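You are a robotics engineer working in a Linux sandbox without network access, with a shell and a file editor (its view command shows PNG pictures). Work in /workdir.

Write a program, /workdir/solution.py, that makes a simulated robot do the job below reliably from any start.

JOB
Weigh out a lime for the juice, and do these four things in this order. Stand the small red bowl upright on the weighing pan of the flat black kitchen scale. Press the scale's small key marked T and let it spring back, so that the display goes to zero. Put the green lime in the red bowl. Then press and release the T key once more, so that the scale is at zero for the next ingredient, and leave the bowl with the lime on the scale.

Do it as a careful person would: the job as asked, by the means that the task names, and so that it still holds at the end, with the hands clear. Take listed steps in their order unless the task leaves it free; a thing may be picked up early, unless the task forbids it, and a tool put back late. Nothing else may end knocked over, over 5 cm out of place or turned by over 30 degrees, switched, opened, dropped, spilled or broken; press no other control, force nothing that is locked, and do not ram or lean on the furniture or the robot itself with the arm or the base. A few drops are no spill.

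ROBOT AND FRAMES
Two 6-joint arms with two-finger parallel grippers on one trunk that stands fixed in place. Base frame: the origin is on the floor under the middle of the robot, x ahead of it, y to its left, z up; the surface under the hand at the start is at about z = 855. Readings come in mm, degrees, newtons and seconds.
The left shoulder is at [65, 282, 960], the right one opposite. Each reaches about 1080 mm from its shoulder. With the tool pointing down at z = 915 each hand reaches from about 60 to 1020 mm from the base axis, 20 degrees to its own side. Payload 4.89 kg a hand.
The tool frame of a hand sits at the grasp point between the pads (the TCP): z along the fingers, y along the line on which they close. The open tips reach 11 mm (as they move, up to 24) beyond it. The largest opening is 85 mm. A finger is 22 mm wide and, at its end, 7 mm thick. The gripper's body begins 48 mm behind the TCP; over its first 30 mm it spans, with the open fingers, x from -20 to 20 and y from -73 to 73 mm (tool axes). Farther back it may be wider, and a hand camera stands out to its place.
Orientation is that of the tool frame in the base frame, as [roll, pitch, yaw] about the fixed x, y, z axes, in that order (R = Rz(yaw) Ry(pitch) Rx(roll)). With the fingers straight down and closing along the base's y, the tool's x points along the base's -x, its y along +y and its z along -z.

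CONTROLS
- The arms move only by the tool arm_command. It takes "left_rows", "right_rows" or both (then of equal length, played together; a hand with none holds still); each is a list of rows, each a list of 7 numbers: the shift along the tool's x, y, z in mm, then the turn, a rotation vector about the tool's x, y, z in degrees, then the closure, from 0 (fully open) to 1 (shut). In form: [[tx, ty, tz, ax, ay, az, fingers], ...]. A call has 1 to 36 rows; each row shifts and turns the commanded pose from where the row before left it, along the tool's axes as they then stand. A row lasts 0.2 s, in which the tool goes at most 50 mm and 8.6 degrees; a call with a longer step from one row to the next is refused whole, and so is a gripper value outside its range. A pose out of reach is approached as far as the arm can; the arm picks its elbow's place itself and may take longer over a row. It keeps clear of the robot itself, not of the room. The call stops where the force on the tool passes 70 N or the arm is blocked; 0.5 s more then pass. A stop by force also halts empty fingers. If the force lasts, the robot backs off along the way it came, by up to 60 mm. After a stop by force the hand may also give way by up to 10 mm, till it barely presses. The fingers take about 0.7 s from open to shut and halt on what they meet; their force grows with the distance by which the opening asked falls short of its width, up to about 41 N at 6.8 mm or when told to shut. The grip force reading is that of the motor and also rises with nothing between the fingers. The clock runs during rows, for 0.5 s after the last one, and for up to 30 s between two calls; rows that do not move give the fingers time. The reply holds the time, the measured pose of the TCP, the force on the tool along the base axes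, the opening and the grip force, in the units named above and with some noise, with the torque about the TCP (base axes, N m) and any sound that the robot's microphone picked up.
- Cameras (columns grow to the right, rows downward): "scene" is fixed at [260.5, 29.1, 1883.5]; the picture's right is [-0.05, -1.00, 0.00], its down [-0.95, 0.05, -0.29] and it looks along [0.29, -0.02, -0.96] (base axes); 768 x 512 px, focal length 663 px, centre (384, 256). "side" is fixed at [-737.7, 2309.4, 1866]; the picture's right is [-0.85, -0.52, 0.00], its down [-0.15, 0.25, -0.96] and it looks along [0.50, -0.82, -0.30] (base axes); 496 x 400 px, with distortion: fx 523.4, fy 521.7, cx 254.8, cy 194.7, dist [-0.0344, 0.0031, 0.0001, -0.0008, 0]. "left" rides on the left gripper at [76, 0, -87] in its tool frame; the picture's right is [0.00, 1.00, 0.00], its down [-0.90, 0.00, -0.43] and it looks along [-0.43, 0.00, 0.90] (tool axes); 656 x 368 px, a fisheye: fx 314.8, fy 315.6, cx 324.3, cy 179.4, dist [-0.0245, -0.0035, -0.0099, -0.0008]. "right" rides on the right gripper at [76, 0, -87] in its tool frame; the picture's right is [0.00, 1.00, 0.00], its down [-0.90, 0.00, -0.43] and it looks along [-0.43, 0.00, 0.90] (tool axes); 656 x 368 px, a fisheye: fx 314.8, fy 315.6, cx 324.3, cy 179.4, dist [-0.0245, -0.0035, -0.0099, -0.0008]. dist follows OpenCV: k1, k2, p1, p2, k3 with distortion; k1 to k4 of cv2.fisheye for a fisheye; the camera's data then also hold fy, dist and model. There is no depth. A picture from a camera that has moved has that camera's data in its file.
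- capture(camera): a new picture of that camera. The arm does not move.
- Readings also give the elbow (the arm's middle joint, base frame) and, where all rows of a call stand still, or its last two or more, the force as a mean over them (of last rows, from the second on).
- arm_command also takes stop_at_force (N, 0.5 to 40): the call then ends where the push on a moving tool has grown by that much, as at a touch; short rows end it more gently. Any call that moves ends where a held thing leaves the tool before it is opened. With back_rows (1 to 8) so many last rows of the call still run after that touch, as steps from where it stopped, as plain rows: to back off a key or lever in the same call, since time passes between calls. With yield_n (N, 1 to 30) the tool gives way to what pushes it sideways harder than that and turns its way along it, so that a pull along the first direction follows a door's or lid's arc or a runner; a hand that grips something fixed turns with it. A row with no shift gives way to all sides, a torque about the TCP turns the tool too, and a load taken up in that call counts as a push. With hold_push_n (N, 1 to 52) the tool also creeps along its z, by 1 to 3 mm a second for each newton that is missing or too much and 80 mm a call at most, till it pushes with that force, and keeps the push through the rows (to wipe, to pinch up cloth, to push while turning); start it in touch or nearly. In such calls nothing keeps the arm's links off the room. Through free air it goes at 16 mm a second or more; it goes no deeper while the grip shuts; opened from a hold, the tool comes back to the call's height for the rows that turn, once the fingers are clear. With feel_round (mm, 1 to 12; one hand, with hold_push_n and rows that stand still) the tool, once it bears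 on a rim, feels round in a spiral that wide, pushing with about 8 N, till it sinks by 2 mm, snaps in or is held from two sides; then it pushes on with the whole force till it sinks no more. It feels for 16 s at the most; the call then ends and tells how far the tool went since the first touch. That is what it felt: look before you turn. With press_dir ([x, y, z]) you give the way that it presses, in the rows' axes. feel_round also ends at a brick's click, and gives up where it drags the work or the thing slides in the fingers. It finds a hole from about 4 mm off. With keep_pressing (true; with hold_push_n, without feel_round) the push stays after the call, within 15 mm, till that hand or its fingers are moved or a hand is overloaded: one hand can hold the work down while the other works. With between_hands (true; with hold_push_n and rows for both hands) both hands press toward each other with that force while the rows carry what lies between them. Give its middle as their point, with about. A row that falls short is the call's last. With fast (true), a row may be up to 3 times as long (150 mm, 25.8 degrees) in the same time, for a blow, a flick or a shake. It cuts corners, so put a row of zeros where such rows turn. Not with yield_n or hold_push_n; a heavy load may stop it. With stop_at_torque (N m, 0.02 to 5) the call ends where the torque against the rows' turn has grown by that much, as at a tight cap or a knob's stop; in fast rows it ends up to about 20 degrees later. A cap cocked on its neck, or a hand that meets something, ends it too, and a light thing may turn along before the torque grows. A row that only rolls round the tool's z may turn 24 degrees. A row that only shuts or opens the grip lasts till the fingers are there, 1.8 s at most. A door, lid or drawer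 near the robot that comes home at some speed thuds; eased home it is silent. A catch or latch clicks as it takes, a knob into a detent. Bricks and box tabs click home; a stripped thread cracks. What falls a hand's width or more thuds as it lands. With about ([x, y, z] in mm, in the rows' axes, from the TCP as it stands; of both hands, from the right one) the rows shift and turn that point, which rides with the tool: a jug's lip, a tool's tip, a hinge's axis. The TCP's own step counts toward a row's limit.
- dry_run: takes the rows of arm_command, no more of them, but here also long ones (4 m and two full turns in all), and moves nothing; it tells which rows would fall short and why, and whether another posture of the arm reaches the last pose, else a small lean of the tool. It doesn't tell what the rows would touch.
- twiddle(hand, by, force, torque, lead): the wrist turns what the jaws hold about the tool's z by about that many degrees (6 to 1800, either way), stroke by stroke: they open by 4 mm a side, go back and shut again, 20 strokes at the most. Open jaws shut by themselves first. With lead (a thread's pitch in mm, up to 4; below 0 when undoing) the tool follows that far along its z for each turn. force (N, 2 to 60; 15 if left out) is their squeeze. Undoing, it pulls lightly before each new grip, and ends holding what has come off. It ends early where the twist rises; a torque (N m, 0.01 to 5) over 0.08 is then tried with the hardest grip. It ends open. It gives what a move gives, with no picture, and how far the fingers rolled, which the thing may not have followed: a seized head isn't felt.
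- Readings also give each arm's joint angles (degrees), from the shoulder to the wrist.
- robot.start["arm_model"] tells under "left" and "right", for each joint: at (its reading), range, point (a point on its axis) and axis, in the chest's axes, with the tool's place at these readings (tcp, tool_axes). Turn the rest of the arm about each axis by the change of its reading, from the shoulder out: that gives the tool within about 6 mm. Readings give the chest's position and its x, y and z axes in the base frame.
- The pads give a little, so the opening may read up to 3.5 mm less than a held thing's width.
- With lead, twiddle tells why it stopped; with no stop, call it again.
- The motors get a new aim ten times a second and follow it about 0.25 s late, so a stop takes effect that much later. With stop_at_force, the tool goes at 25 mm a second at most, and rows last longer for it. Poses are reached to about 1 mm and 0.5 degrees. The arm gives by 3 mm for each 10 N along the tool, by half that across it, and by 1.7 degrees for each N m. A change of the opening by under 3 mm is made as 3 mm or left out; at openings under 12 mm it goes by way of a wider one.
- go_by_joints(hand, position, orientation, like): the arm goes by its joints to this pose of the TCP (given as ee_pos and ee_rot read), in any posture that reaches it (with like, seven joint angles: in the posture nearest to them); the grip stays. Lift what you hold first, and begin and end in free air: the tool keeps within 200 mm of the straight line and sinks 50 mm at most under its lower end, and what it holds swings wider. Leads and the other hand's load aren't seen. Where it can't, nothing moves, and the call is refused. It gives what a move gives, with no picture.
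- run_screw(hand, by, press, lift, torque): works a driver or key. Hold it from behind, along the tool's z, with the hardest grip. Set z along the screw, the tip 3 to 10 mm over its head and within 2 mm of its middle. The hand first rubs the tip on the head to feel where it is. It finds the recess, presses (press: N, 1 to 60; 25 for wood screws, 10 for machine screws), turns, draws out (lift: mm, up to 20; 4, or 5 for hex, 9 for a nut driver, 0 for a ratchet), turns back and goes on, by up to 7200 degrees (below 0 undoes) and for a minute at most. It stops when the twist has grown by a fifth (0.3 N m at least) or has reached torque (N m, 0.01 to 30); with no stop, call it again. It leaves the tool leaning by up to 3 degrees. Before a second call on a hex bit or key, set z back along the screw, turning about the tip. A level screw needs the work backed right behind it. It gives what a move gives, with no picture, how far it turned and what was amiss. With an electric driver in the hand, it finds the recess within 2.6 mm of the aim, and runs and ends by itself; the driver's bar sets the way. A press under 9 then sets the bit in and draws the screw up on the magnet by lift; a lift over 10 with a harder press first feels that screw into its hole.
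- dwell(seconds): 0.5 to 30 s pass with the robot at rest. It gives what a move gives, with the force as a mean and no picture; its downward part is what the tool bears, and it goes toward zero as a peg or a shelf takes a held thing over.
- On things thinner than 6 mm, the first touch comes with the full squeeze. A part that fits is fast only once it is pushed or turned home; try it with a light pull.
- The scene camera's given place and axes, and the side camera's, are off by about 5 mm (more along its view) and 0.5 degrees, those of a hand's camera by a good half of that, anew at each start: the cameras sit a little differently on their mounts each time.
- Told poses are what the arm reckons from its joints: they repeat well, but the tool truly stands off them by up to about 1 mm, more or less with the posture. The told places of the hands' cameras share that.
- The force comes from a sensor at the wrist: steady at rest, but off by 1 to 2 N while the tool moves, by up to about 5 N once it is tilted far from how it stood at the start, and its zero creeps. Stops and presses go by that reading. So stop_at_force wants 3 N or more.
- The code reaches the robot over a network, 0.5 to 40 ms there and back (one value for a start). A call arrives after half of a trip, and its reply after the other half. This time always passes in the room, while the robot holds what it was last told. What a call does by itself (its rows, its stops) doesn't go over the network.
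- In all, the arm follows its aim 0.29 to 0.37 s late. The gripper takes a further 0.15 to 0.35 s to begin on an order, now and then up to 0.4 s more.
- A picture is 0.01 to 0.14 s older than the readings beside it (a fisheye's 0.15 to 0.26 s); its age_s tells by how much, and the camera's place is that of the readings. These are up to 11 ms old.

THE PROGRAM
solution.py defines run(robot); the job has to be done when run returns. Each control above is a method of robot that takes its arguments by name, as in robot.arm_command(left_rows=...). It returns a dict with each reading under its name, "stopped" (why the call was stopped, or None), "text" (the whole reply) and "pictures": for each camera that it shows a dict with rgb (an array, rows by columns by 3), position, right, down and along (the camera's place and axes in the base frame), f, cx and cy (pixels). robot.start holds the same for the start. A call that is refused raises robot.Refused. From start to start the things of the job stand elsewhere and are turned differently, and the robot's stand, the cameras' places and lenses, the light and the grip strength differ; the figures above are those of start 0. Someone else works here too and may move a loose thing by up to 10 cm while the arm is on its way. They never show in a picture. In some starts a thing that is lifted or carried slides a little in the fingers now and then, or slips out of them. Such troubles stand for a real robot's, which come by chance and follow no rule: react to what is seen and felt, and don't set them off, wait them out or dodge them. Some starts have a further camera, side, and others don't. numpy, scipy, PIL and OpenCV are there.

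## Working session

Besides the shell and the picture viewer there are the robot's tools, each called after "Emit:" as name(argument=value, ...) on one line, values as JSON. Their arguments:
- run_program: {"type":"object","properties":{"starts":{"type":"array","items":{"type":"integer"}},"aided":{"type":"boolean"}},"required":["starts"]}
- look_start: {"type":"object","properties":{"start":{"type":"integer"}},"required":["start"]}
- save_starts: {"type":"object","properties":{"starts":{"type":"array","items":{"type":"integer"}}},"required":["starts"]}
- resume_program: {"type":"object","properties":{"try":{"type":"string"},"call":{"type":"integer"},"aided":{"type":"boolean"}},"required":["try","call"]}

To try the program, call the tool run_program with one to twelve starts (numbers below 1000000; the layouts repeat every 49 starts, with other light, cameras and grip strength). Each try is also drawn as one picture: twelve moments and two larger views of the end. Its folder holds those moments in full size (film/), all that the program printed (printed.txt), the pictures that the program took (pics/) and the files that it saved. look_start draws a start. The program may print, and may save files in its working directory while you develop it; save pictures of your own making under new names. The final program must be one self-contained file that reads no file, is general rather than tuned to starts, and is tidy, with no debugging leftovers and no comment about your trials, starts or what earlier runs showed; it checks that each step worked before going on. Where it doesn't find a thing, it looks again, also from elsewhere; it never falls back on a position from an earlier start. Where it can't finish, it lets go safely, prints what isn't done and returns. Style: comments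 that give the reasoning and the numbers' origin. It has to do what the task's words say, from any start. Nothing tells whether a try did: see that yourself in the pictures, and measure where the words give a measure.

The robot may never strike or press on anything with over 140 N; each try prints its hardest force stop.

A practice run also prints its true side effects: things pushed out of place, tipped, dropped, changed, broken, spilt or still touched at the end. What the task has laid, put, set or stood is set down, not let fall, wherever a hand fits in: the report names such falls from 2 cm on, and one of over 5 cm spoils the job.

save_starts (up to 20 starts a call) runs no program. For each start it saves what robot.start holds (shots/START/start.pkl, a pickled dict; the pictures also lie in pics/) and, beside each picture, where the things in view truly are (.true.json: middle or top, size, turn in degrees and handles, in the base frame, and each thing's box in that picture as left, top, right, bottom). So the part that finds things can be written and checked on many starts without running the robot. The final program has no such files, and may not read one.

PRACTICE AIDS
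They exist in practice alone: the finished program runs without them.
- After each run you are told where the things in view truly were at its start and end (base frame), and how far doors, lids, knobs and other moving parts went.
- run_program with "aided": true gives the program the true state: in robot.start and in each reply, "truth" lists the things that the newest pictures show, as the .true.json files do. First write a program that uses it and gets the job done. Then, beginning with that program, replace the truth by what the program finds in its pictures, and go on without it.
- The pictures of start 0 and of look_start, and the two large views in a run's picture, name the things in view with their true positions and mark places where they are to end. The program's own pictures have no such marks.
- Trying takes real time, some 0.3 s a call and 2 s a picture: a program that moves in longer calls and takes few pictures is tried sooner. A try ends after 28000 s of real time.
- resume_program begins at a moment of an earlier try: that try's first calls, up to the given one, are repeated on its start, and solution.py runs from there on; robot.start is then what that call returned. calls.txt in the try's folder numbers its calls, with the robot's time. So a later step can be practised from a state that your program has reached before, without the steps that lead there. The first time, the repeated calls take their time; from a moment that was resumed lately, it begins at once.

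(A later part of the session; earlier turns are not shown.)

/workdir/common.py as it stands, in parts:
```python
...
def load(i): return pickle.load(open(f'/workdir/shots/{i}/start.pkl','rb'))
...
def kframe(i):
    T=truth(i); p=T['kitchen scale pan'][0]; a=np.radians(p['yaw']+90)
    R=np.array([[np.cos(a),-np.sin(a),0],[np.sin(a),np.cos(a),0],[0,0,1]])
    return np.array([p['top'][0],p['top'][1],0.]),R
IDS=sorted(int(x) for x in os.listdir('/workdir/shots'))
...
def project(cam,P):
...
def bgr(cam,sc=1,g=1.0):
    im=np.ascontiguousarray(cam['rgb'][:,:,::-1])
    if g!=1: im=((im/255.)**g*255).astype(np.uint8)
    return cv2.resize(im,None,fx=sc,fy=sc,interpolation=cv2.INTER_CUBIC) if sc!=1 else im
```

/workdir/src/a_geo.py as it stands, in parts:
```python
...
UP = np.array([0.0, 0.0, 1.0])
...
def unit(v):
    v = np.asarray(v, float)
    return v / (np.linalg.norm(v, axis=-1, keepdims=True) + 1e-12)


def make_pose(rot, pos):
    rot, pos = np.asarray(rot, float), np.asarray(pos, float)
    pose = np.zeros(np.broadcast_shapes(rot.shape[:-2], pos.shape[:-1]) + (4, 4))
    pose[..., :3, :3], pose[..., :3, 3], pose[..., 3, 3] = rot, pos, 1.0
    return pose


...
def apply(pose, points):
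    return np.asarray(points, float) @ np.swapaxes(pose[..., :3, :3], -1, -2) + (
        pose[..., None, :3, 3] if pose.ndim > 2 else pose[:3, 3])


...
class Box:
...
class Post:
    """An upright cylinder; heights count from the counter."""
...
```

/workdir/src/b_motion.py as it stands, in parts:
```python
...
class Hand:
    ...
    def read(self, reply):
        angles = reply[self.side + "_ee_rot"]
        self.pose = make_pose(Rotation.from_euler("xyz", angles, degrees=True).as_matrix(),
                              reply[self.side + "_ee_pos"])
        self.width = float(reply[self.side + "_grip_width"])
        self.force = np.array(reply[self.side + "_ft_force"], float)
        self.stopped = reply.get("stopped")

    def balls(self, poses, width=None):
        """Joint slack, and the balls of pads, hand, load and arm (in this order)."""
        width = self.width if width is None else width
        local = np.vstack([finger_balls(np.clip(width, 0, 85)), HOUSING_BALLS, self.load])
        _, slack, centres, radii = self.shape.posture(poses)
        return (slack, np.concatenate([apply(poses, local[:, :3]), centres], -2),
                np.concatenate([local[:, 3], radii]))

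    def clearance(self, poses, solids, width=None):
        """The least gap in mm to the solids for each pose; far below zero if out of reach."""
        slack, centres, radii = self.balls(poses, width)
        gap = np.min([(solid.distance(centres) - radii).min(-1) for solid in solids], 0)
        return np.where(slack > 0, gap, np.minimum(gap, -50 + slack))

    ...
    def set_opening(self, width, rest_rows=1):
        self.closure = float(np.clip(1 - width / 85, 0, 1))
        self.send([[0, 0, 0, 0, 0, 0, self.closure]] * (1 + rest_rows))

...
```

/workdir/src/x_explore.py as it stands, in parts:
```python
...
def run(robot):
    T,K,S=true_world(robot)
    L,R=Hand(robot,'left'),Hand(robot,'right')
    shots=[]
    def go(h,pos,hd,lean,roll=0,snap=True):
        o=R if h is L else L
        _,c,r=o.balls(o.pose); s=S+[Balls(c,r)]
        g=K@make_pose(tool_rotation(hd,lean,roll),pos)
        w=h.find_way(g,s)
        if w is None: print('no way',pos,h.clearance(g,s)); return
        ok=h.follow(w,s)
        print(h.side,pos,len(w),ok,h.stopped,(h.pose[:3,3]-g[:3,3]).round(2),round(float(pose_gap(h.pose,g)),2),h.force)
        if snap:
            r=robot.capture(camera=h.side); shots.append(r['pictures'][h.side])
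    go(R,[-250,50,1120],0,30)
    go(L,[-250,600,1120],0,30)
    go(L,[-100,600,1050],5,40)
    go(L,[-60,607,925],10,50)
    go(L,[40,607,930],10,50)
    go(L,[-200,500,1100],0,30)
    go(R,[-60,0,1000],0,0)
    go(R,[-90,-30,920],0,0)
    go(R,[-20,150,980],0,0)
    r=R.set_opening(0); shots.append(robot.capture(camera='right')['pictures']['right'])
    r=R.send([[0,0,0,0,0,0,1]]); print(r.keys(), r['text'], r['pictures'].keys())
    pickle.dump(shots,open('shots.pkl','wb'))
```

View /workdir/v/a.png

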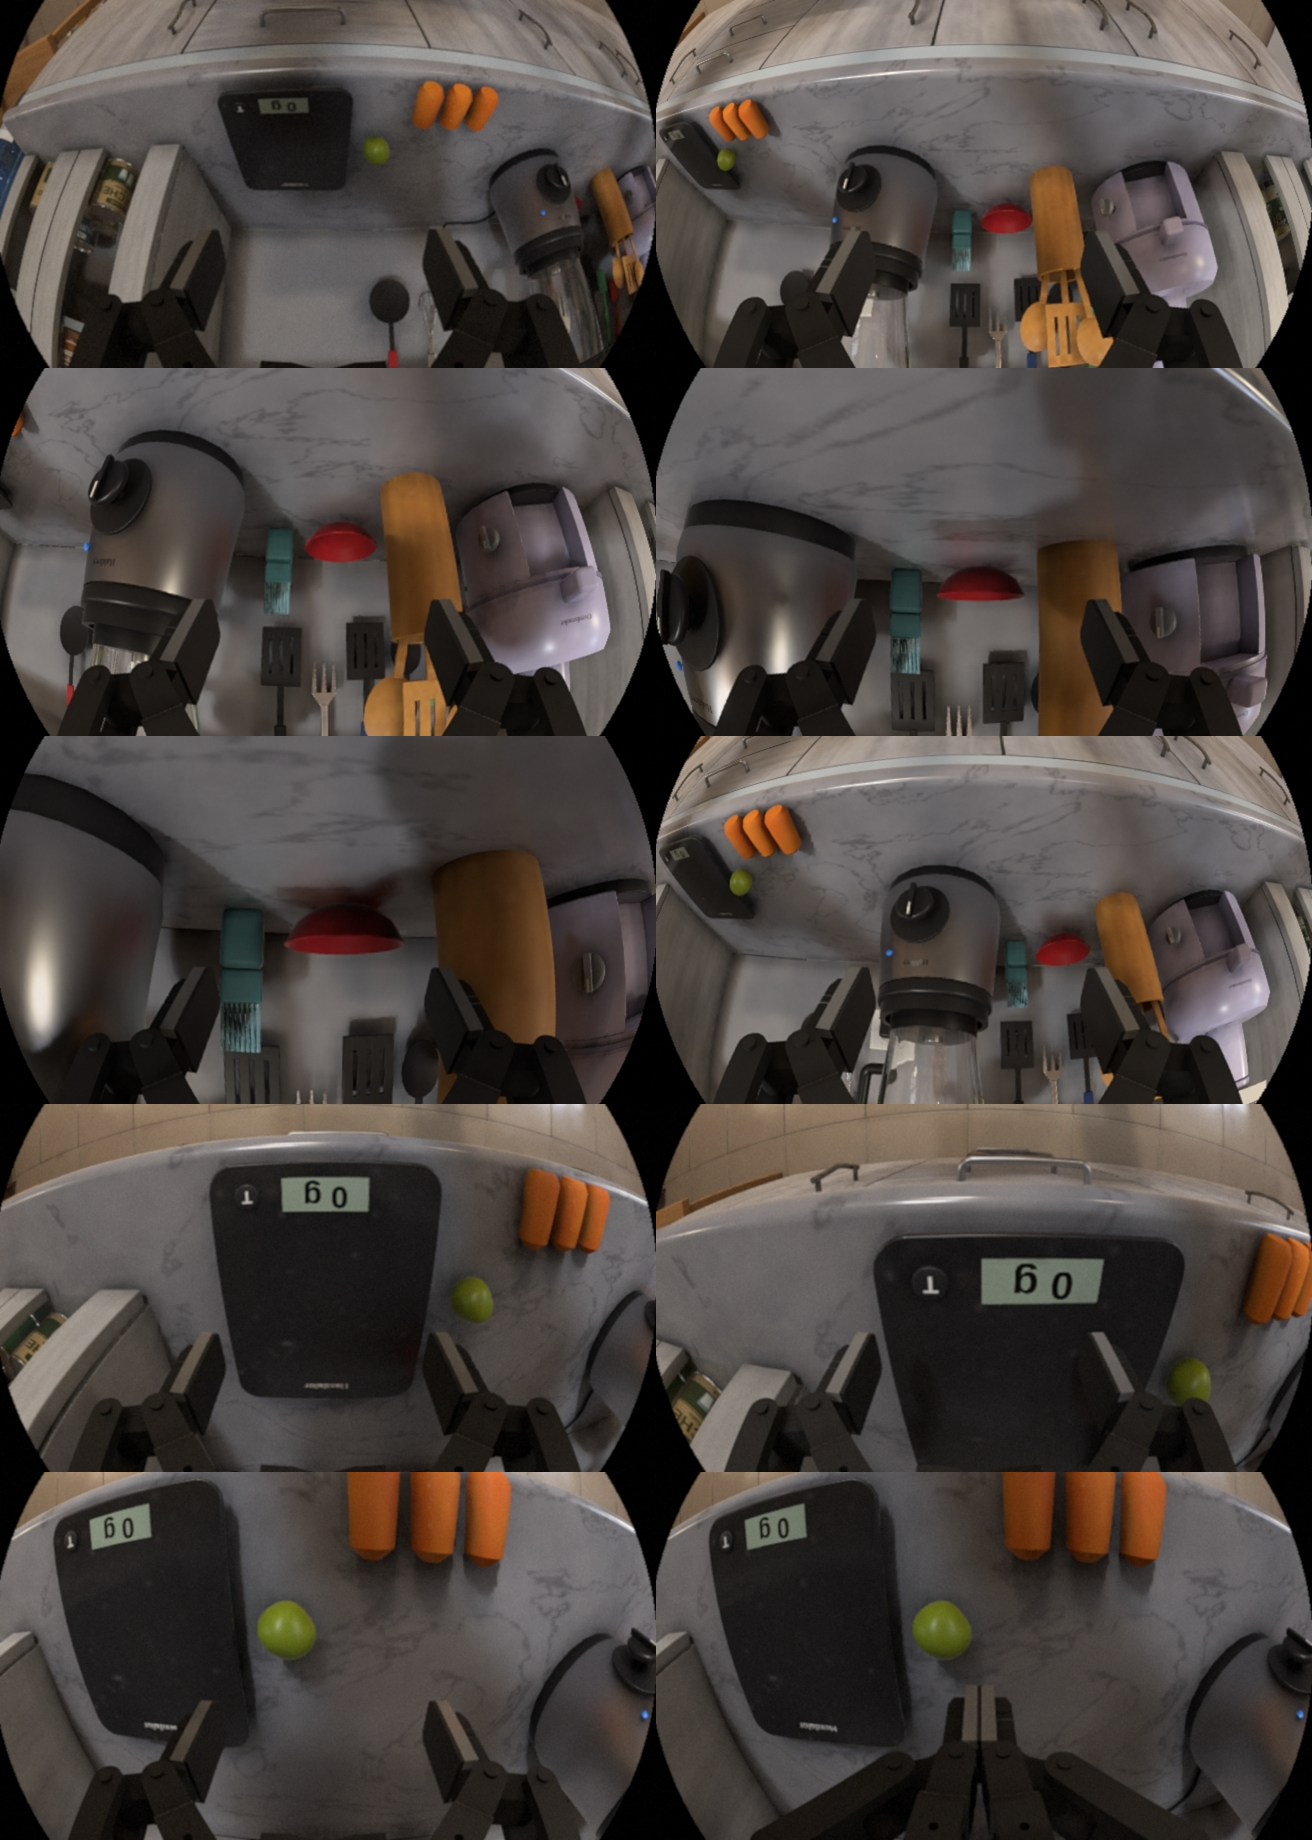

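```bash
cd /workdir; cat > t1.py <<'E'
from common import *
S=pickle.load(open('runs/004_start0/shots.pkl','rb')); o,R=kframe(0)
def rect(cam,P,g=0.6):
    uv,ok=project(cam,P); return cv2.remap(bgr(cam,1,g),uv[...,0].astype(np.float32),uv[...,1].astype(np.float32),cv2.INTER_CUBIC)
def grid(im,sc,n=10):
    o=im.copy(); o[::int(sc*n)]=(0,255,0); o[:,::int(sc*n)]=(0,255,0); return cv2.addWeighted(im,.7,o,.3,0)
c=np.array([825,370,855.]); cam=S[4]; d=c-cam['position']; print(d); d[2]=0; d/=np.linalg.norm(d); e=np.cross(d,[0,0,1])
v,u=np.mgrid[50:-10:-1/6,-60:60:1/6]
a=grid(rect(cam,c+u[...,None]*e+v[...,None]*[0,0,1]),6)
cam=S[2]
v,u=np.mgrid[60:-60:-1/3,60:-60:-1/3]
b=grid(rect(cam,c+np.stack([v,u,0*u+31],-1)),3)
b2=grid(rect(load(0)['pictures']['left'],c+np.stack([v,u,0*u+31],-1)),3)
v,u=np.mgrid[110:-140:-1/2.88,100:-100:-1/2.88]
s=rect(S[6],o+np.stack([v,u,0*u+873],-1))
v,u=np.mgrid[-70:-140:-1/5,90:-90:-1/5]
s2=grid(rect(S[7],o+np.stack([v,u,0*u+873],-1)),5)
out=np.zeros((1080,1300,3),np.uint8); out[:360,:720]=a; out[360:720,:360]=b; out[360:720,360:720]=b2; out[:s.shape[0],720:720+s.shape[1]]=s; out[725:725+350,:900]=s2
cv2.imwrite('v/a.png',out)
E
python3 t1.py
```

```text
[251.3  62.7 -72.2]
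```

View /workdir/v/a.png

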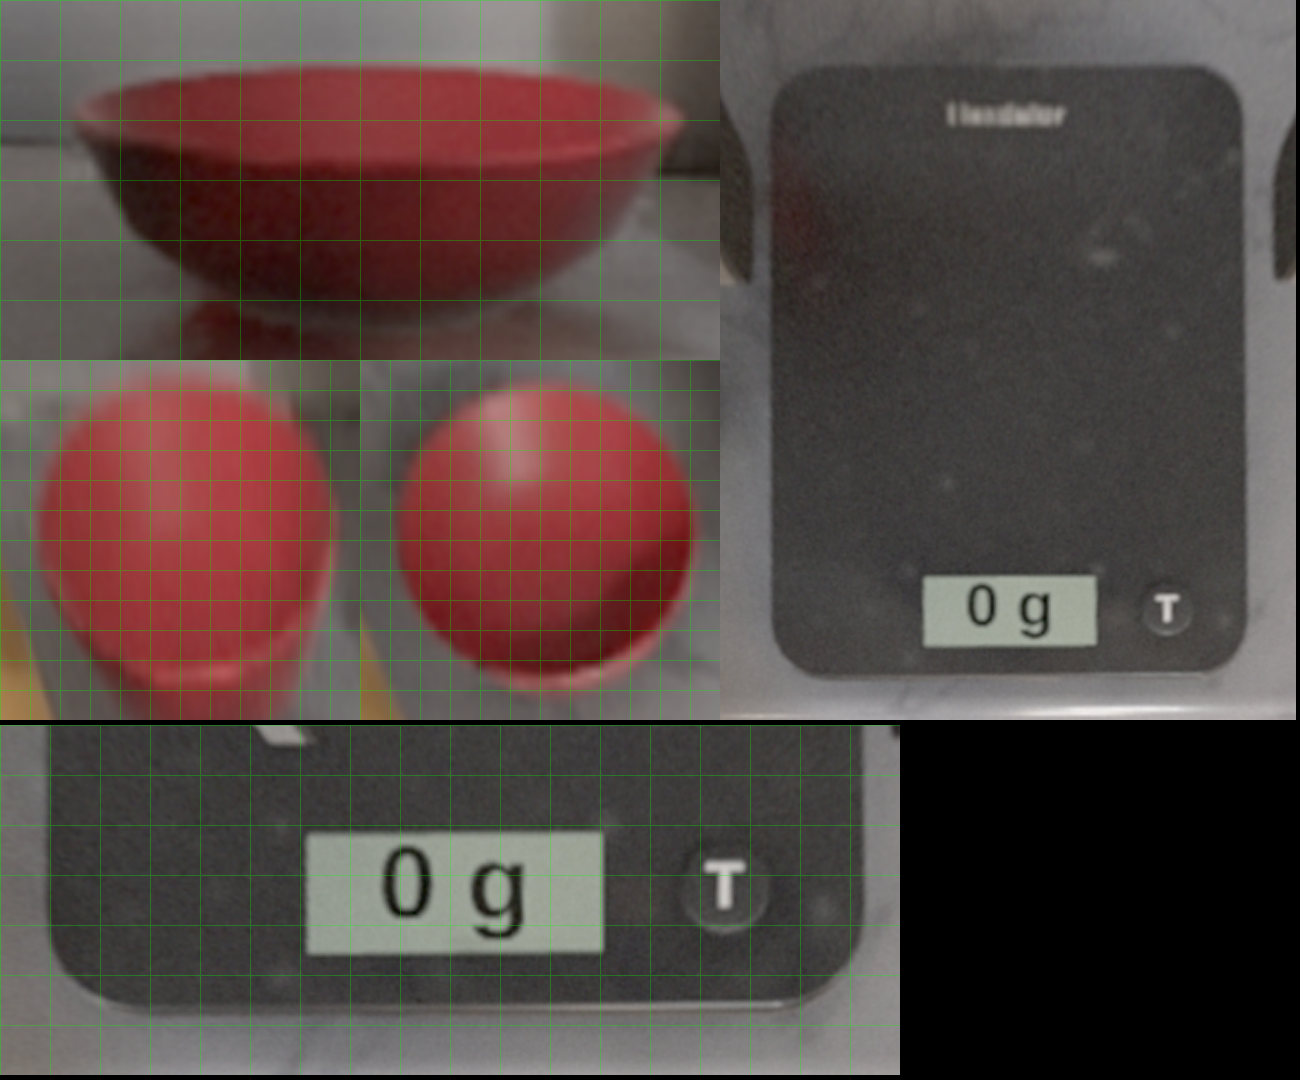

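```bash
cd /workdir
cat > t1.py <<'E'
from common import *
S=pickle.load(open('runs/004_start0/shots.pkl','rb')); o,R=kframe(0)
def rect(cam,P,g=0.6):
    uv,ok=project(cam,P); return cv2.remap(bgr(cam,1,g),uv[...,0].astype(np.float32),uv[...,1].astype(np.float32),cv2.INTER_CUBIC)
def grid(im,sc,n=20):
    o=im.copy(); o[::int(sc*n)]=(0,255,0); o[:,::int(sc*n)]=(0,255,0); o[::int(sc*n*5)]=(0,0,255); o[:,im.shape[1]//2]=(0,0,255); return cv2.addWeighted(im,.7,o,.3,0)
def side(cam,c,w,sc=1.5):
    d=c-cam['position']; print((d/np.linalg.norm(d)).round(2)); d[2]=0; d/=np.linalg.norm(d); e=np.cross(d,[0,0,1])
    v,u=np.mgrid[400:-40:-1/sc,-w:w:1/sc]
    return grid(rect(cam,c+u[...,None]*e+v[...,None]*[0,0,1]),sc)
ims=[]
for i,c,xy,w in ((35,'scene',(67,445),140),(9,'scene',(67,445),140),(9,'scene',(74,720),80),(88,'scene',(74,720),80),(88,'scene',(81,897),140)):
    o,R=kframe(i); ims.append(side(load(i)['pictures'][c],o+R@np.r_[xy,855.],w))
o,R=kframe(0)
v,u=np.mgrid[300:-200:-1,1150:-300:-1]
top=rect(S[1],o+np.stack([v,u,0*u+855],-1)); top2=rect(S[0],o+np.stack([v,u,0*u+855],-1)); top[:,850:]=top2[:,850:]
top=grid(top,1,50)
a=np.hstack(ims); out=np.zeros((a.shape[0]+500,a.shape[1],3),np.uint8); out[:a.shape[0]]=a; out[a.shape[0]:,:1450]=top
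cv2.imwrite('v/a.png',out)
E
python3 t1.py
```

```text
[ 0.34 -0.8  -0.49]
[ 0.61 -0.71 -0.36]
[ 0.71 -0.57 -0.41]
[ 0.78 -0.16 -0.6 ]
[ 0.83 -0.05 -0.56]
```

View /workdir/v/a.png

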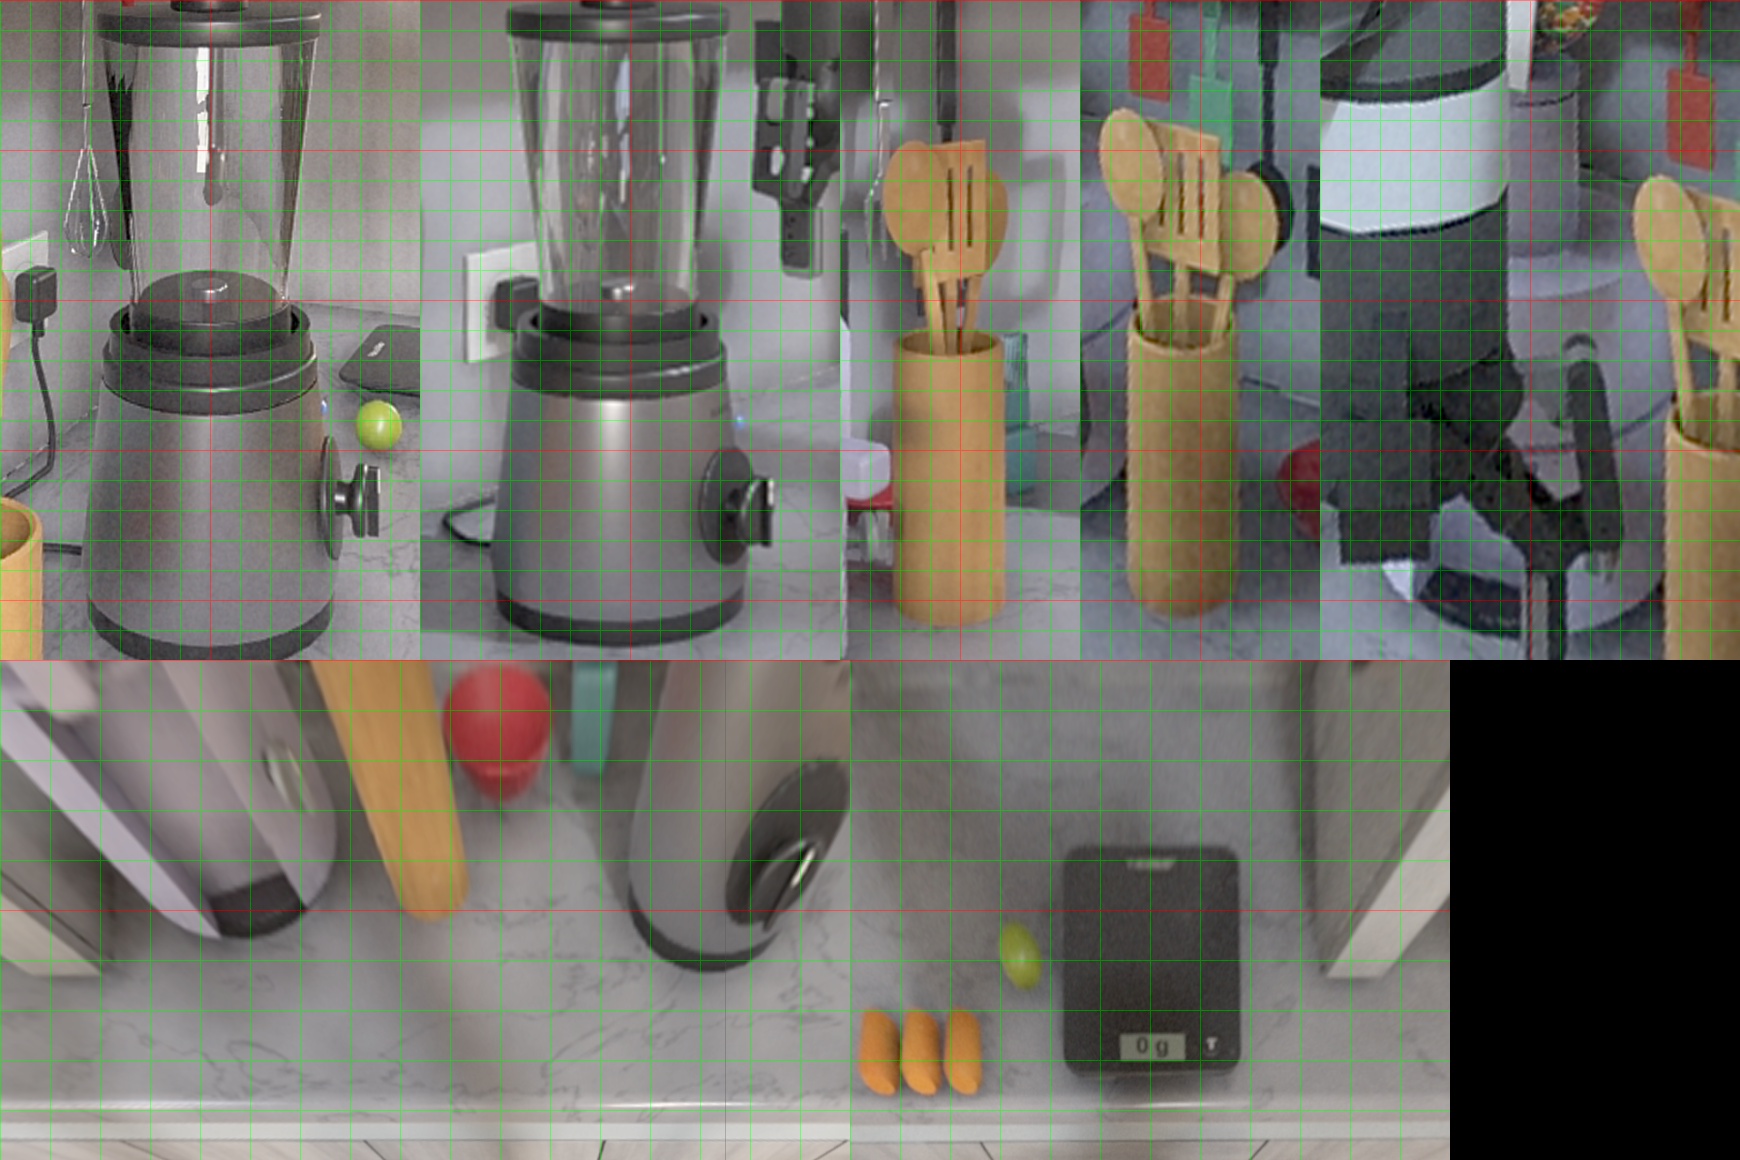

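```bash
cd /workdir
cat > sim.py <<'E'
exec(open('src/a_geo.py').read()); exec(open('src/b_motion.py').read())
from common import load,kframe,truth,IDS
class FakeRobot:
    def __init__(s,i): s.start=load(i)
def world(i):
    o,R=kframe(i); K=make_pose(R,o); k=lambda x,y: apply(K,[x,y,0])
    S=[Box(K,[275,-1500,0],[600,1600,2500]),Box(K,[-25,-1500,1325],[600,1600,2500]),Box(K,[-62,-1500,1370],[600,1600,2500]),
       Box(K,[-25,-1500,0],[600,-175,2500]),Box(K,[-25,1045,0],[600,1600,2500]),Box(K,[250,100,975],[600,1000,1300]),
       Post(k(67,445),86,0,80),Post(k(67,445),81,0,120),Post(k(67,445),75,0,410),Post(k(-22,428),25,45,105),Post(k(100,352),25,200,370),Post(k(74,720),37,0,210),Post(k(74,720),60,205,315),
       Post(k(192,565),22,0,120),Post(k(95,897),103,0,430),Post(k(54,801),15,50,90),Box(K,[-140,160,0],[-65,280,890]),
       Post((-100,0),60,-100,800),Box(np.eye(4),[-200,-550,0],[170,550,800])]
    return K,S,Box(K,[-150,-1500,0],[600,1600,855])
E
cat > t2.py <<'E'
exec(open('sim.py').read())
def grasps(c,psi,sig,beta,sgn,depth=14):
    psi,sig,beta=[np.radians(a)[:,None] for a in (psi,sig,beta)]
    e=np.hstack([np.cos(psi),np.sin(psi),0*psi]); t=np.cross(UP,e)
    d=-np.cos(sig)*e-np.sin(sig)*UP; n=np.sin(sig)*e-np.cos(sig)*UP
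    z=np.cos(beta)*d+np.sin(beta)*t; y=sgn[:,None]*n; x=np.cross(y,z)
    tip=c+48.5*e+31*UP+depth*d
    return make_pose(np.stack([x,y,z],-1),tip-24*z)
for i,hs in ((0,'left'),(39,'right'),(39,'left'),(24,'left')):
  K,S,C=world(i); H=Hand(FakeRobot(i),hs); yaw=np.degrees(np.arctan2(K[1,0],K[0,0]))
  for b in ((177,650),(192,686),(240,655),(237,692),(185,680)):
    G=np.array(np.meshgrid(np.arange(90,320,7.5),[45,55],np.arange(-60,61,7.5),[-1,1])).reshape(4,-1)
    P=grasps(apply(K,[*b,855]),G[0]+yaw,G[1],G[2],G[3])
    cl=H.clearance(P,S,22); cc=H.clearance(P,[C],22); cl=np.where(cc>2,cl,-99)
    out=[]
    for sg in (-1,1):
      for sig in (55,45):
        for bm in (15,60):
          m=(G[3]==sg)&(G[1]==sig)&(np.abs(G[2])<=bm); k=np.argmax(np.where(m,cl,-999)); out.append(f"{G[0,k]:.0f}/{G[2,k]:.0f}:{cl[k]:.0f}")
    print(i,hs,b,' '.join(out))
E
python3 t2.py
```

```text
0 left (177, 650) 225/15:10 240/38:18 218/15:9 225/22:10 225/15:4 240/45:11 210/15:-9 225/38:-3
0 left (192, 686) 232/15:-8 262/45:19 232/15:3 248/30:9 232/15:-2 262/45:7 232/15:5 248/38:6
0 left (240, 655) 172/-15:-8 150/-30:-5 165/-15:-12 240/38:-2 180/-15:8 172/-22:9 195/0:10 195/0:10
0 left (237, 692) 180/-15:-15 248/30:-11 232/15:-14 240/22:-10 225/15:-8 248/38:-1 210/8:-8 165/-45:-7
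0 left (185, 680) 232/15:1 255/38:21 232/15:4 248/38:11 232/15:4 262/45:13 232/15:4 248/38:13
39 right (177, 650) 165/0:-38 225/52:-25 150/-15:-29 225/-52:-25 188/15:-43 232/60:-24 300/15:-36 225/-52:-25
39 right (192, 686) 165/15:-45 225/38:-35 180/0:-38 232/52:-28 128/-15:-37 90/-52:-28 180/0:-40 112/-30:-30
39 right (240, 655) 292/15:-44 210/-52:-28 278/8:-32 218/-45:-30 248/-15:-55 210/-52:-28 128/-15:-40 218/-45:-30
39 right (237, 692) 292/15:-47 98/-52:-25 142/-8:-37 112/-38:-30 172/15:-53 202/45:-37 135/-15:-33 135/-15:-33
39 right (185, 680) 195/15:-40 232/52:-28 195/15:-33 232/52:-22 135/-8:-43 98/-38:-32 128/-15:-43 98/-45:-30
39 left (177, 650) 90/-15:-99 90/-60:-99 90/-15:-99 90/-60:-99 90/-15:-99 90/-60:-99 90/-15:-99 90/-60:-99
39 left (192, 686) 90/-15:-99 90/-60:-99 90/-15:-99 90/-60:-99 90/-15:-99 90/-60:-99 90/-15:-99 90/-60:-99
39 left (240, 655) 90/-15:-99 90/-60:-99 90/-15:-99 90/-60:-99 90/-15:-99 90/-60:-99 90/-15:-99 90/-60:-99
39 left (237, 692) 90/-15:-99 90/-60:-99 90/-15:-99 90/-60:-99 90/-15:-99 90/-60:-99 90/-15:-99 90/-60:-99
39 left (185, 680) 90/-15:-99 90/-60:-99 90/-15:-99 90/-60:-99 90/-15:-99 90/-60:-99 90/-15:-99 90/-60:-99
24 left (177, 650) 225/15:10 240/38:18 218/15:9 225/22:10 225/15:4 240/45:11 210/15:-9 232/45:0
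24 left (192, 686) 232/15:-8 255/38:13 232/15:3 248/30:9 232/15:-2 255/38:6 232/15:5 232/15:5
24 left (240, 655) 172/-15:-8 150/-30:-5 165/-15:-12 240/38:-2 180/-15:9 172/-22:9 195/0:10 195/0:10
24 left (237, 692) 180/-15:-15 248/30:-11 232/15:-14 240/22:-10 225/15:-8 248/38:-1 210/8:-8 210/8:-8
24 left (185, 680) 232/15:1 255/38:21 232/15:4 248/30:7 232/15:4 255/38:12 232/15:4 240/30:9
```

```bash
cd /workdir; python3 - <<'E'
s=open('src/x_explore.py').read()
a=s.index("    go(R,[-250,50,1120],0,30)"); b=s.index("    pickle.dump")
s=s[:a]+'''    def snap():
        r=robot.capture(camera='right'); shots.append((r['pictures']['right'],L.pose.copy(),L.width))
    go(L,[-260,480,1050],0,0,0,False)
    go(R,[-260,250,1130],90,62,0,False)
    snap()
    L.set_opening(22); snap()
    go(L,[-260,480,1050],0,0,90,False); snap()
    go(L,[-260,480,1050],0,0,-90,False); snap()
    go(L,[-260,480,930],0,0,-90,False); snap()
    go(L,[-260,480,930],0,0,0,False); snap()
'''+s[b:]
open('src/x_explore2.py','w').write(s)
E
cat src/a_geo.py src/b_motion.py src/x_explore2.py > solution.py
```

```text
(no output)
```

Emit:
run_program(starts=[2], aided=true)

```text
start 2: the program ran to its end; ended at 24 s after 13 calls; force stops 0; side effects: none; picture: runs/005_start2/film.png
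truly, at the start (base frame, mm): dip bowl middle [925.0, 420.0, 871.0], turned -90.0 degrees; kitchen scale pan top [748.0, -230.0, 873.0], turned -90.0 degrees; kitchen scale tare button middle [644.0, -285.0, 874.0], slid to -0.0 (shut 0.0, open 2.0); lime middle [776.0, -2.0, 876.0], turned 61.0 degrees; blender lid middle [815.0, 215.0, 1244.0], turned -70.0 degrees; blender dial middle [718.0, 198.0, 930.0], turned to 0.0 degrees (shut 0.0, open 90.0); carrot piece middle [646.0, -50.0, 870.0], turned -90.0 degrees; blender jar middle [823.0, 193.0, 1126.0], turned -70.0 degrees; kitchen scale middle [730.0, -230.0, 864.0], turned -90.0 degrees; chilli jar middle [796.0, -208.0, 1388.0], turned -97.0 degrees; turmeric jar middle [801.0, -267.0, 1388.0], turned -52.0 degrees; cumin jar middle [800.0, -140.0, 1388.0], turned -142.0 degrees; carrot piece middle [646.0, -10.0, 870.0], turned -90.0 degrees; jam jar middle [794.0, -463.0, 1227.0], turned -123.0 degrees; mug middle [800.0, 301.0, 1389.0], turned -125.0 degrees; carrot piece middle [646.0, 30.0, 870.0], turned -90.0 degrees
truly, at the end (base frame, mm): dip bowl middle [925.0, 420.0, 871.0], turned -90.0 degrees; kitchen scale pan top [748.0, -230.0, 873.0], turned -90.0 degrees; kitchen scale tare button middle [644.0, -285.0, 874.0], slid to -0.0 (shut 0.0, open 2.0); lime middle [776.0, -2.0, 876.0], turned 61.0 degrees; blender dial middle [718.0, 198.0, 930.0], turned to 0.0 degrees (shut 0.0, open 90.0); carrot piece middle [646.0, 30.0, 870.0], turned -90.0 degrees; carrot piece middle [646.0, -10.0, 870.0], turned -90.0 degrees; carrot piece middle [646.0, -50.0, 870.0], turned -90.0 degrees; blender base middle [815.0, 215.0, 947.0], turned -80.0 degrees; blender jar middle [823.0, 193.0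, 1126.0], turned -70.0 degrees; blender lid middle [815.0, 215.0, 1244.0], turned -70.0 degrees; anise tea box middle [794.0, -22.0, 1381.0], turned -92.0 degrees; utensil holder middle [822.0, 490.0, 940.0], turned -90.0 degrees; herb tea box middle [802.0, 121.0, 1381.0], turned -83.0 degrees; wooden spoon middle [831.0, 472.0, 1000.0], turned -85.0 degrees; wooden spoon middle [808.0, 507.0, 1016.0], turned -90.0 degrees
truly, parts that move: kitchen scale tare button slides from 0 (shut) to 2 (open) mm: -0 at the start, -0 to -0 on the way, -0 at the end; blender dial turns from 0 (shut) to 90 (open) degrees: 0 at the start, 0 to 0 on the way, 0 at the end
left [-260, 480, 1050] 1 True None [-0.2  0.   0. ] 0.2 [ 0.1 -0.4 -1.6]
right [-260, 250, 1130] 1 True None [-0.4  0.   0.7] 1.94 [-2.8  1.1  0.1]
left [-260, 480, 1050] 1 True None [-0.1  0.1  0.2] 0.85 [-1.   0.1 -0.8]
left [-260, 480, 1050] 1 True None [0.  0.1 0.3] 1.42 [ 0.3  0.8 -0.8]
left [-260, 480, 930] 1 True None [ 0.7  0.  -0.4] 1.59 [-0.2 -0.5 -1.4]
left [-260, 480, 930] 1 True None [-0.1  0.2 -0.2] 1.15 [-0.6 -0.4 -0.2]
```

```bash
cd /workdir; cat > t1.py <<'E'
exec(open('sim.py').read())
from common import *
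S=pickle.load(open('runs/005_start2/shots.pkl','rb'))
H=Hand(FakeRobot(2),'left')
ims=[]
for cam,P,w in S:
    sc=2.4; im=bgr(cam,sc,0.55); o=im.copy()
    _,c,r=H.balls(P,w)
    m=np.zeros(im.shape[:2],np.uint8)
    for cc,rr in zip(c,r):
        d=cc-cam['position']; D=np.linalg.norm(d); d/=D; a=unit(np.cross(d,[.3,.5,.8])); b=np.cross(d,a); t=np.linspace(0,6.28,24)[:,None]
        uv,ok=project(cam,cc-d*rr*rr/D+rr*np.sqrt(max(1-(rr/D)**2,0))*(np.cos(t)*a+np.sin(t)*b))
        if ok.all(): cv2.fillPoly(m,[((uv+.5)*sc).astype(np.int32)],1)
    cs,_=cv2.findContours(m,cv2.RETR_LIST,cv2.CHAIN_APPROX_NONE); cv2.drawContours(im,cs,-1,(0,255,0),1)
    ims.append(im[::-1,::-1][100:,500:1100])
cv2.imwrite('v/a.png',np.vstack([np.hstack(ims[:3]),np.hstack(ims[3:])]))
E
python3 t1.py
```

```text
(no output)
```

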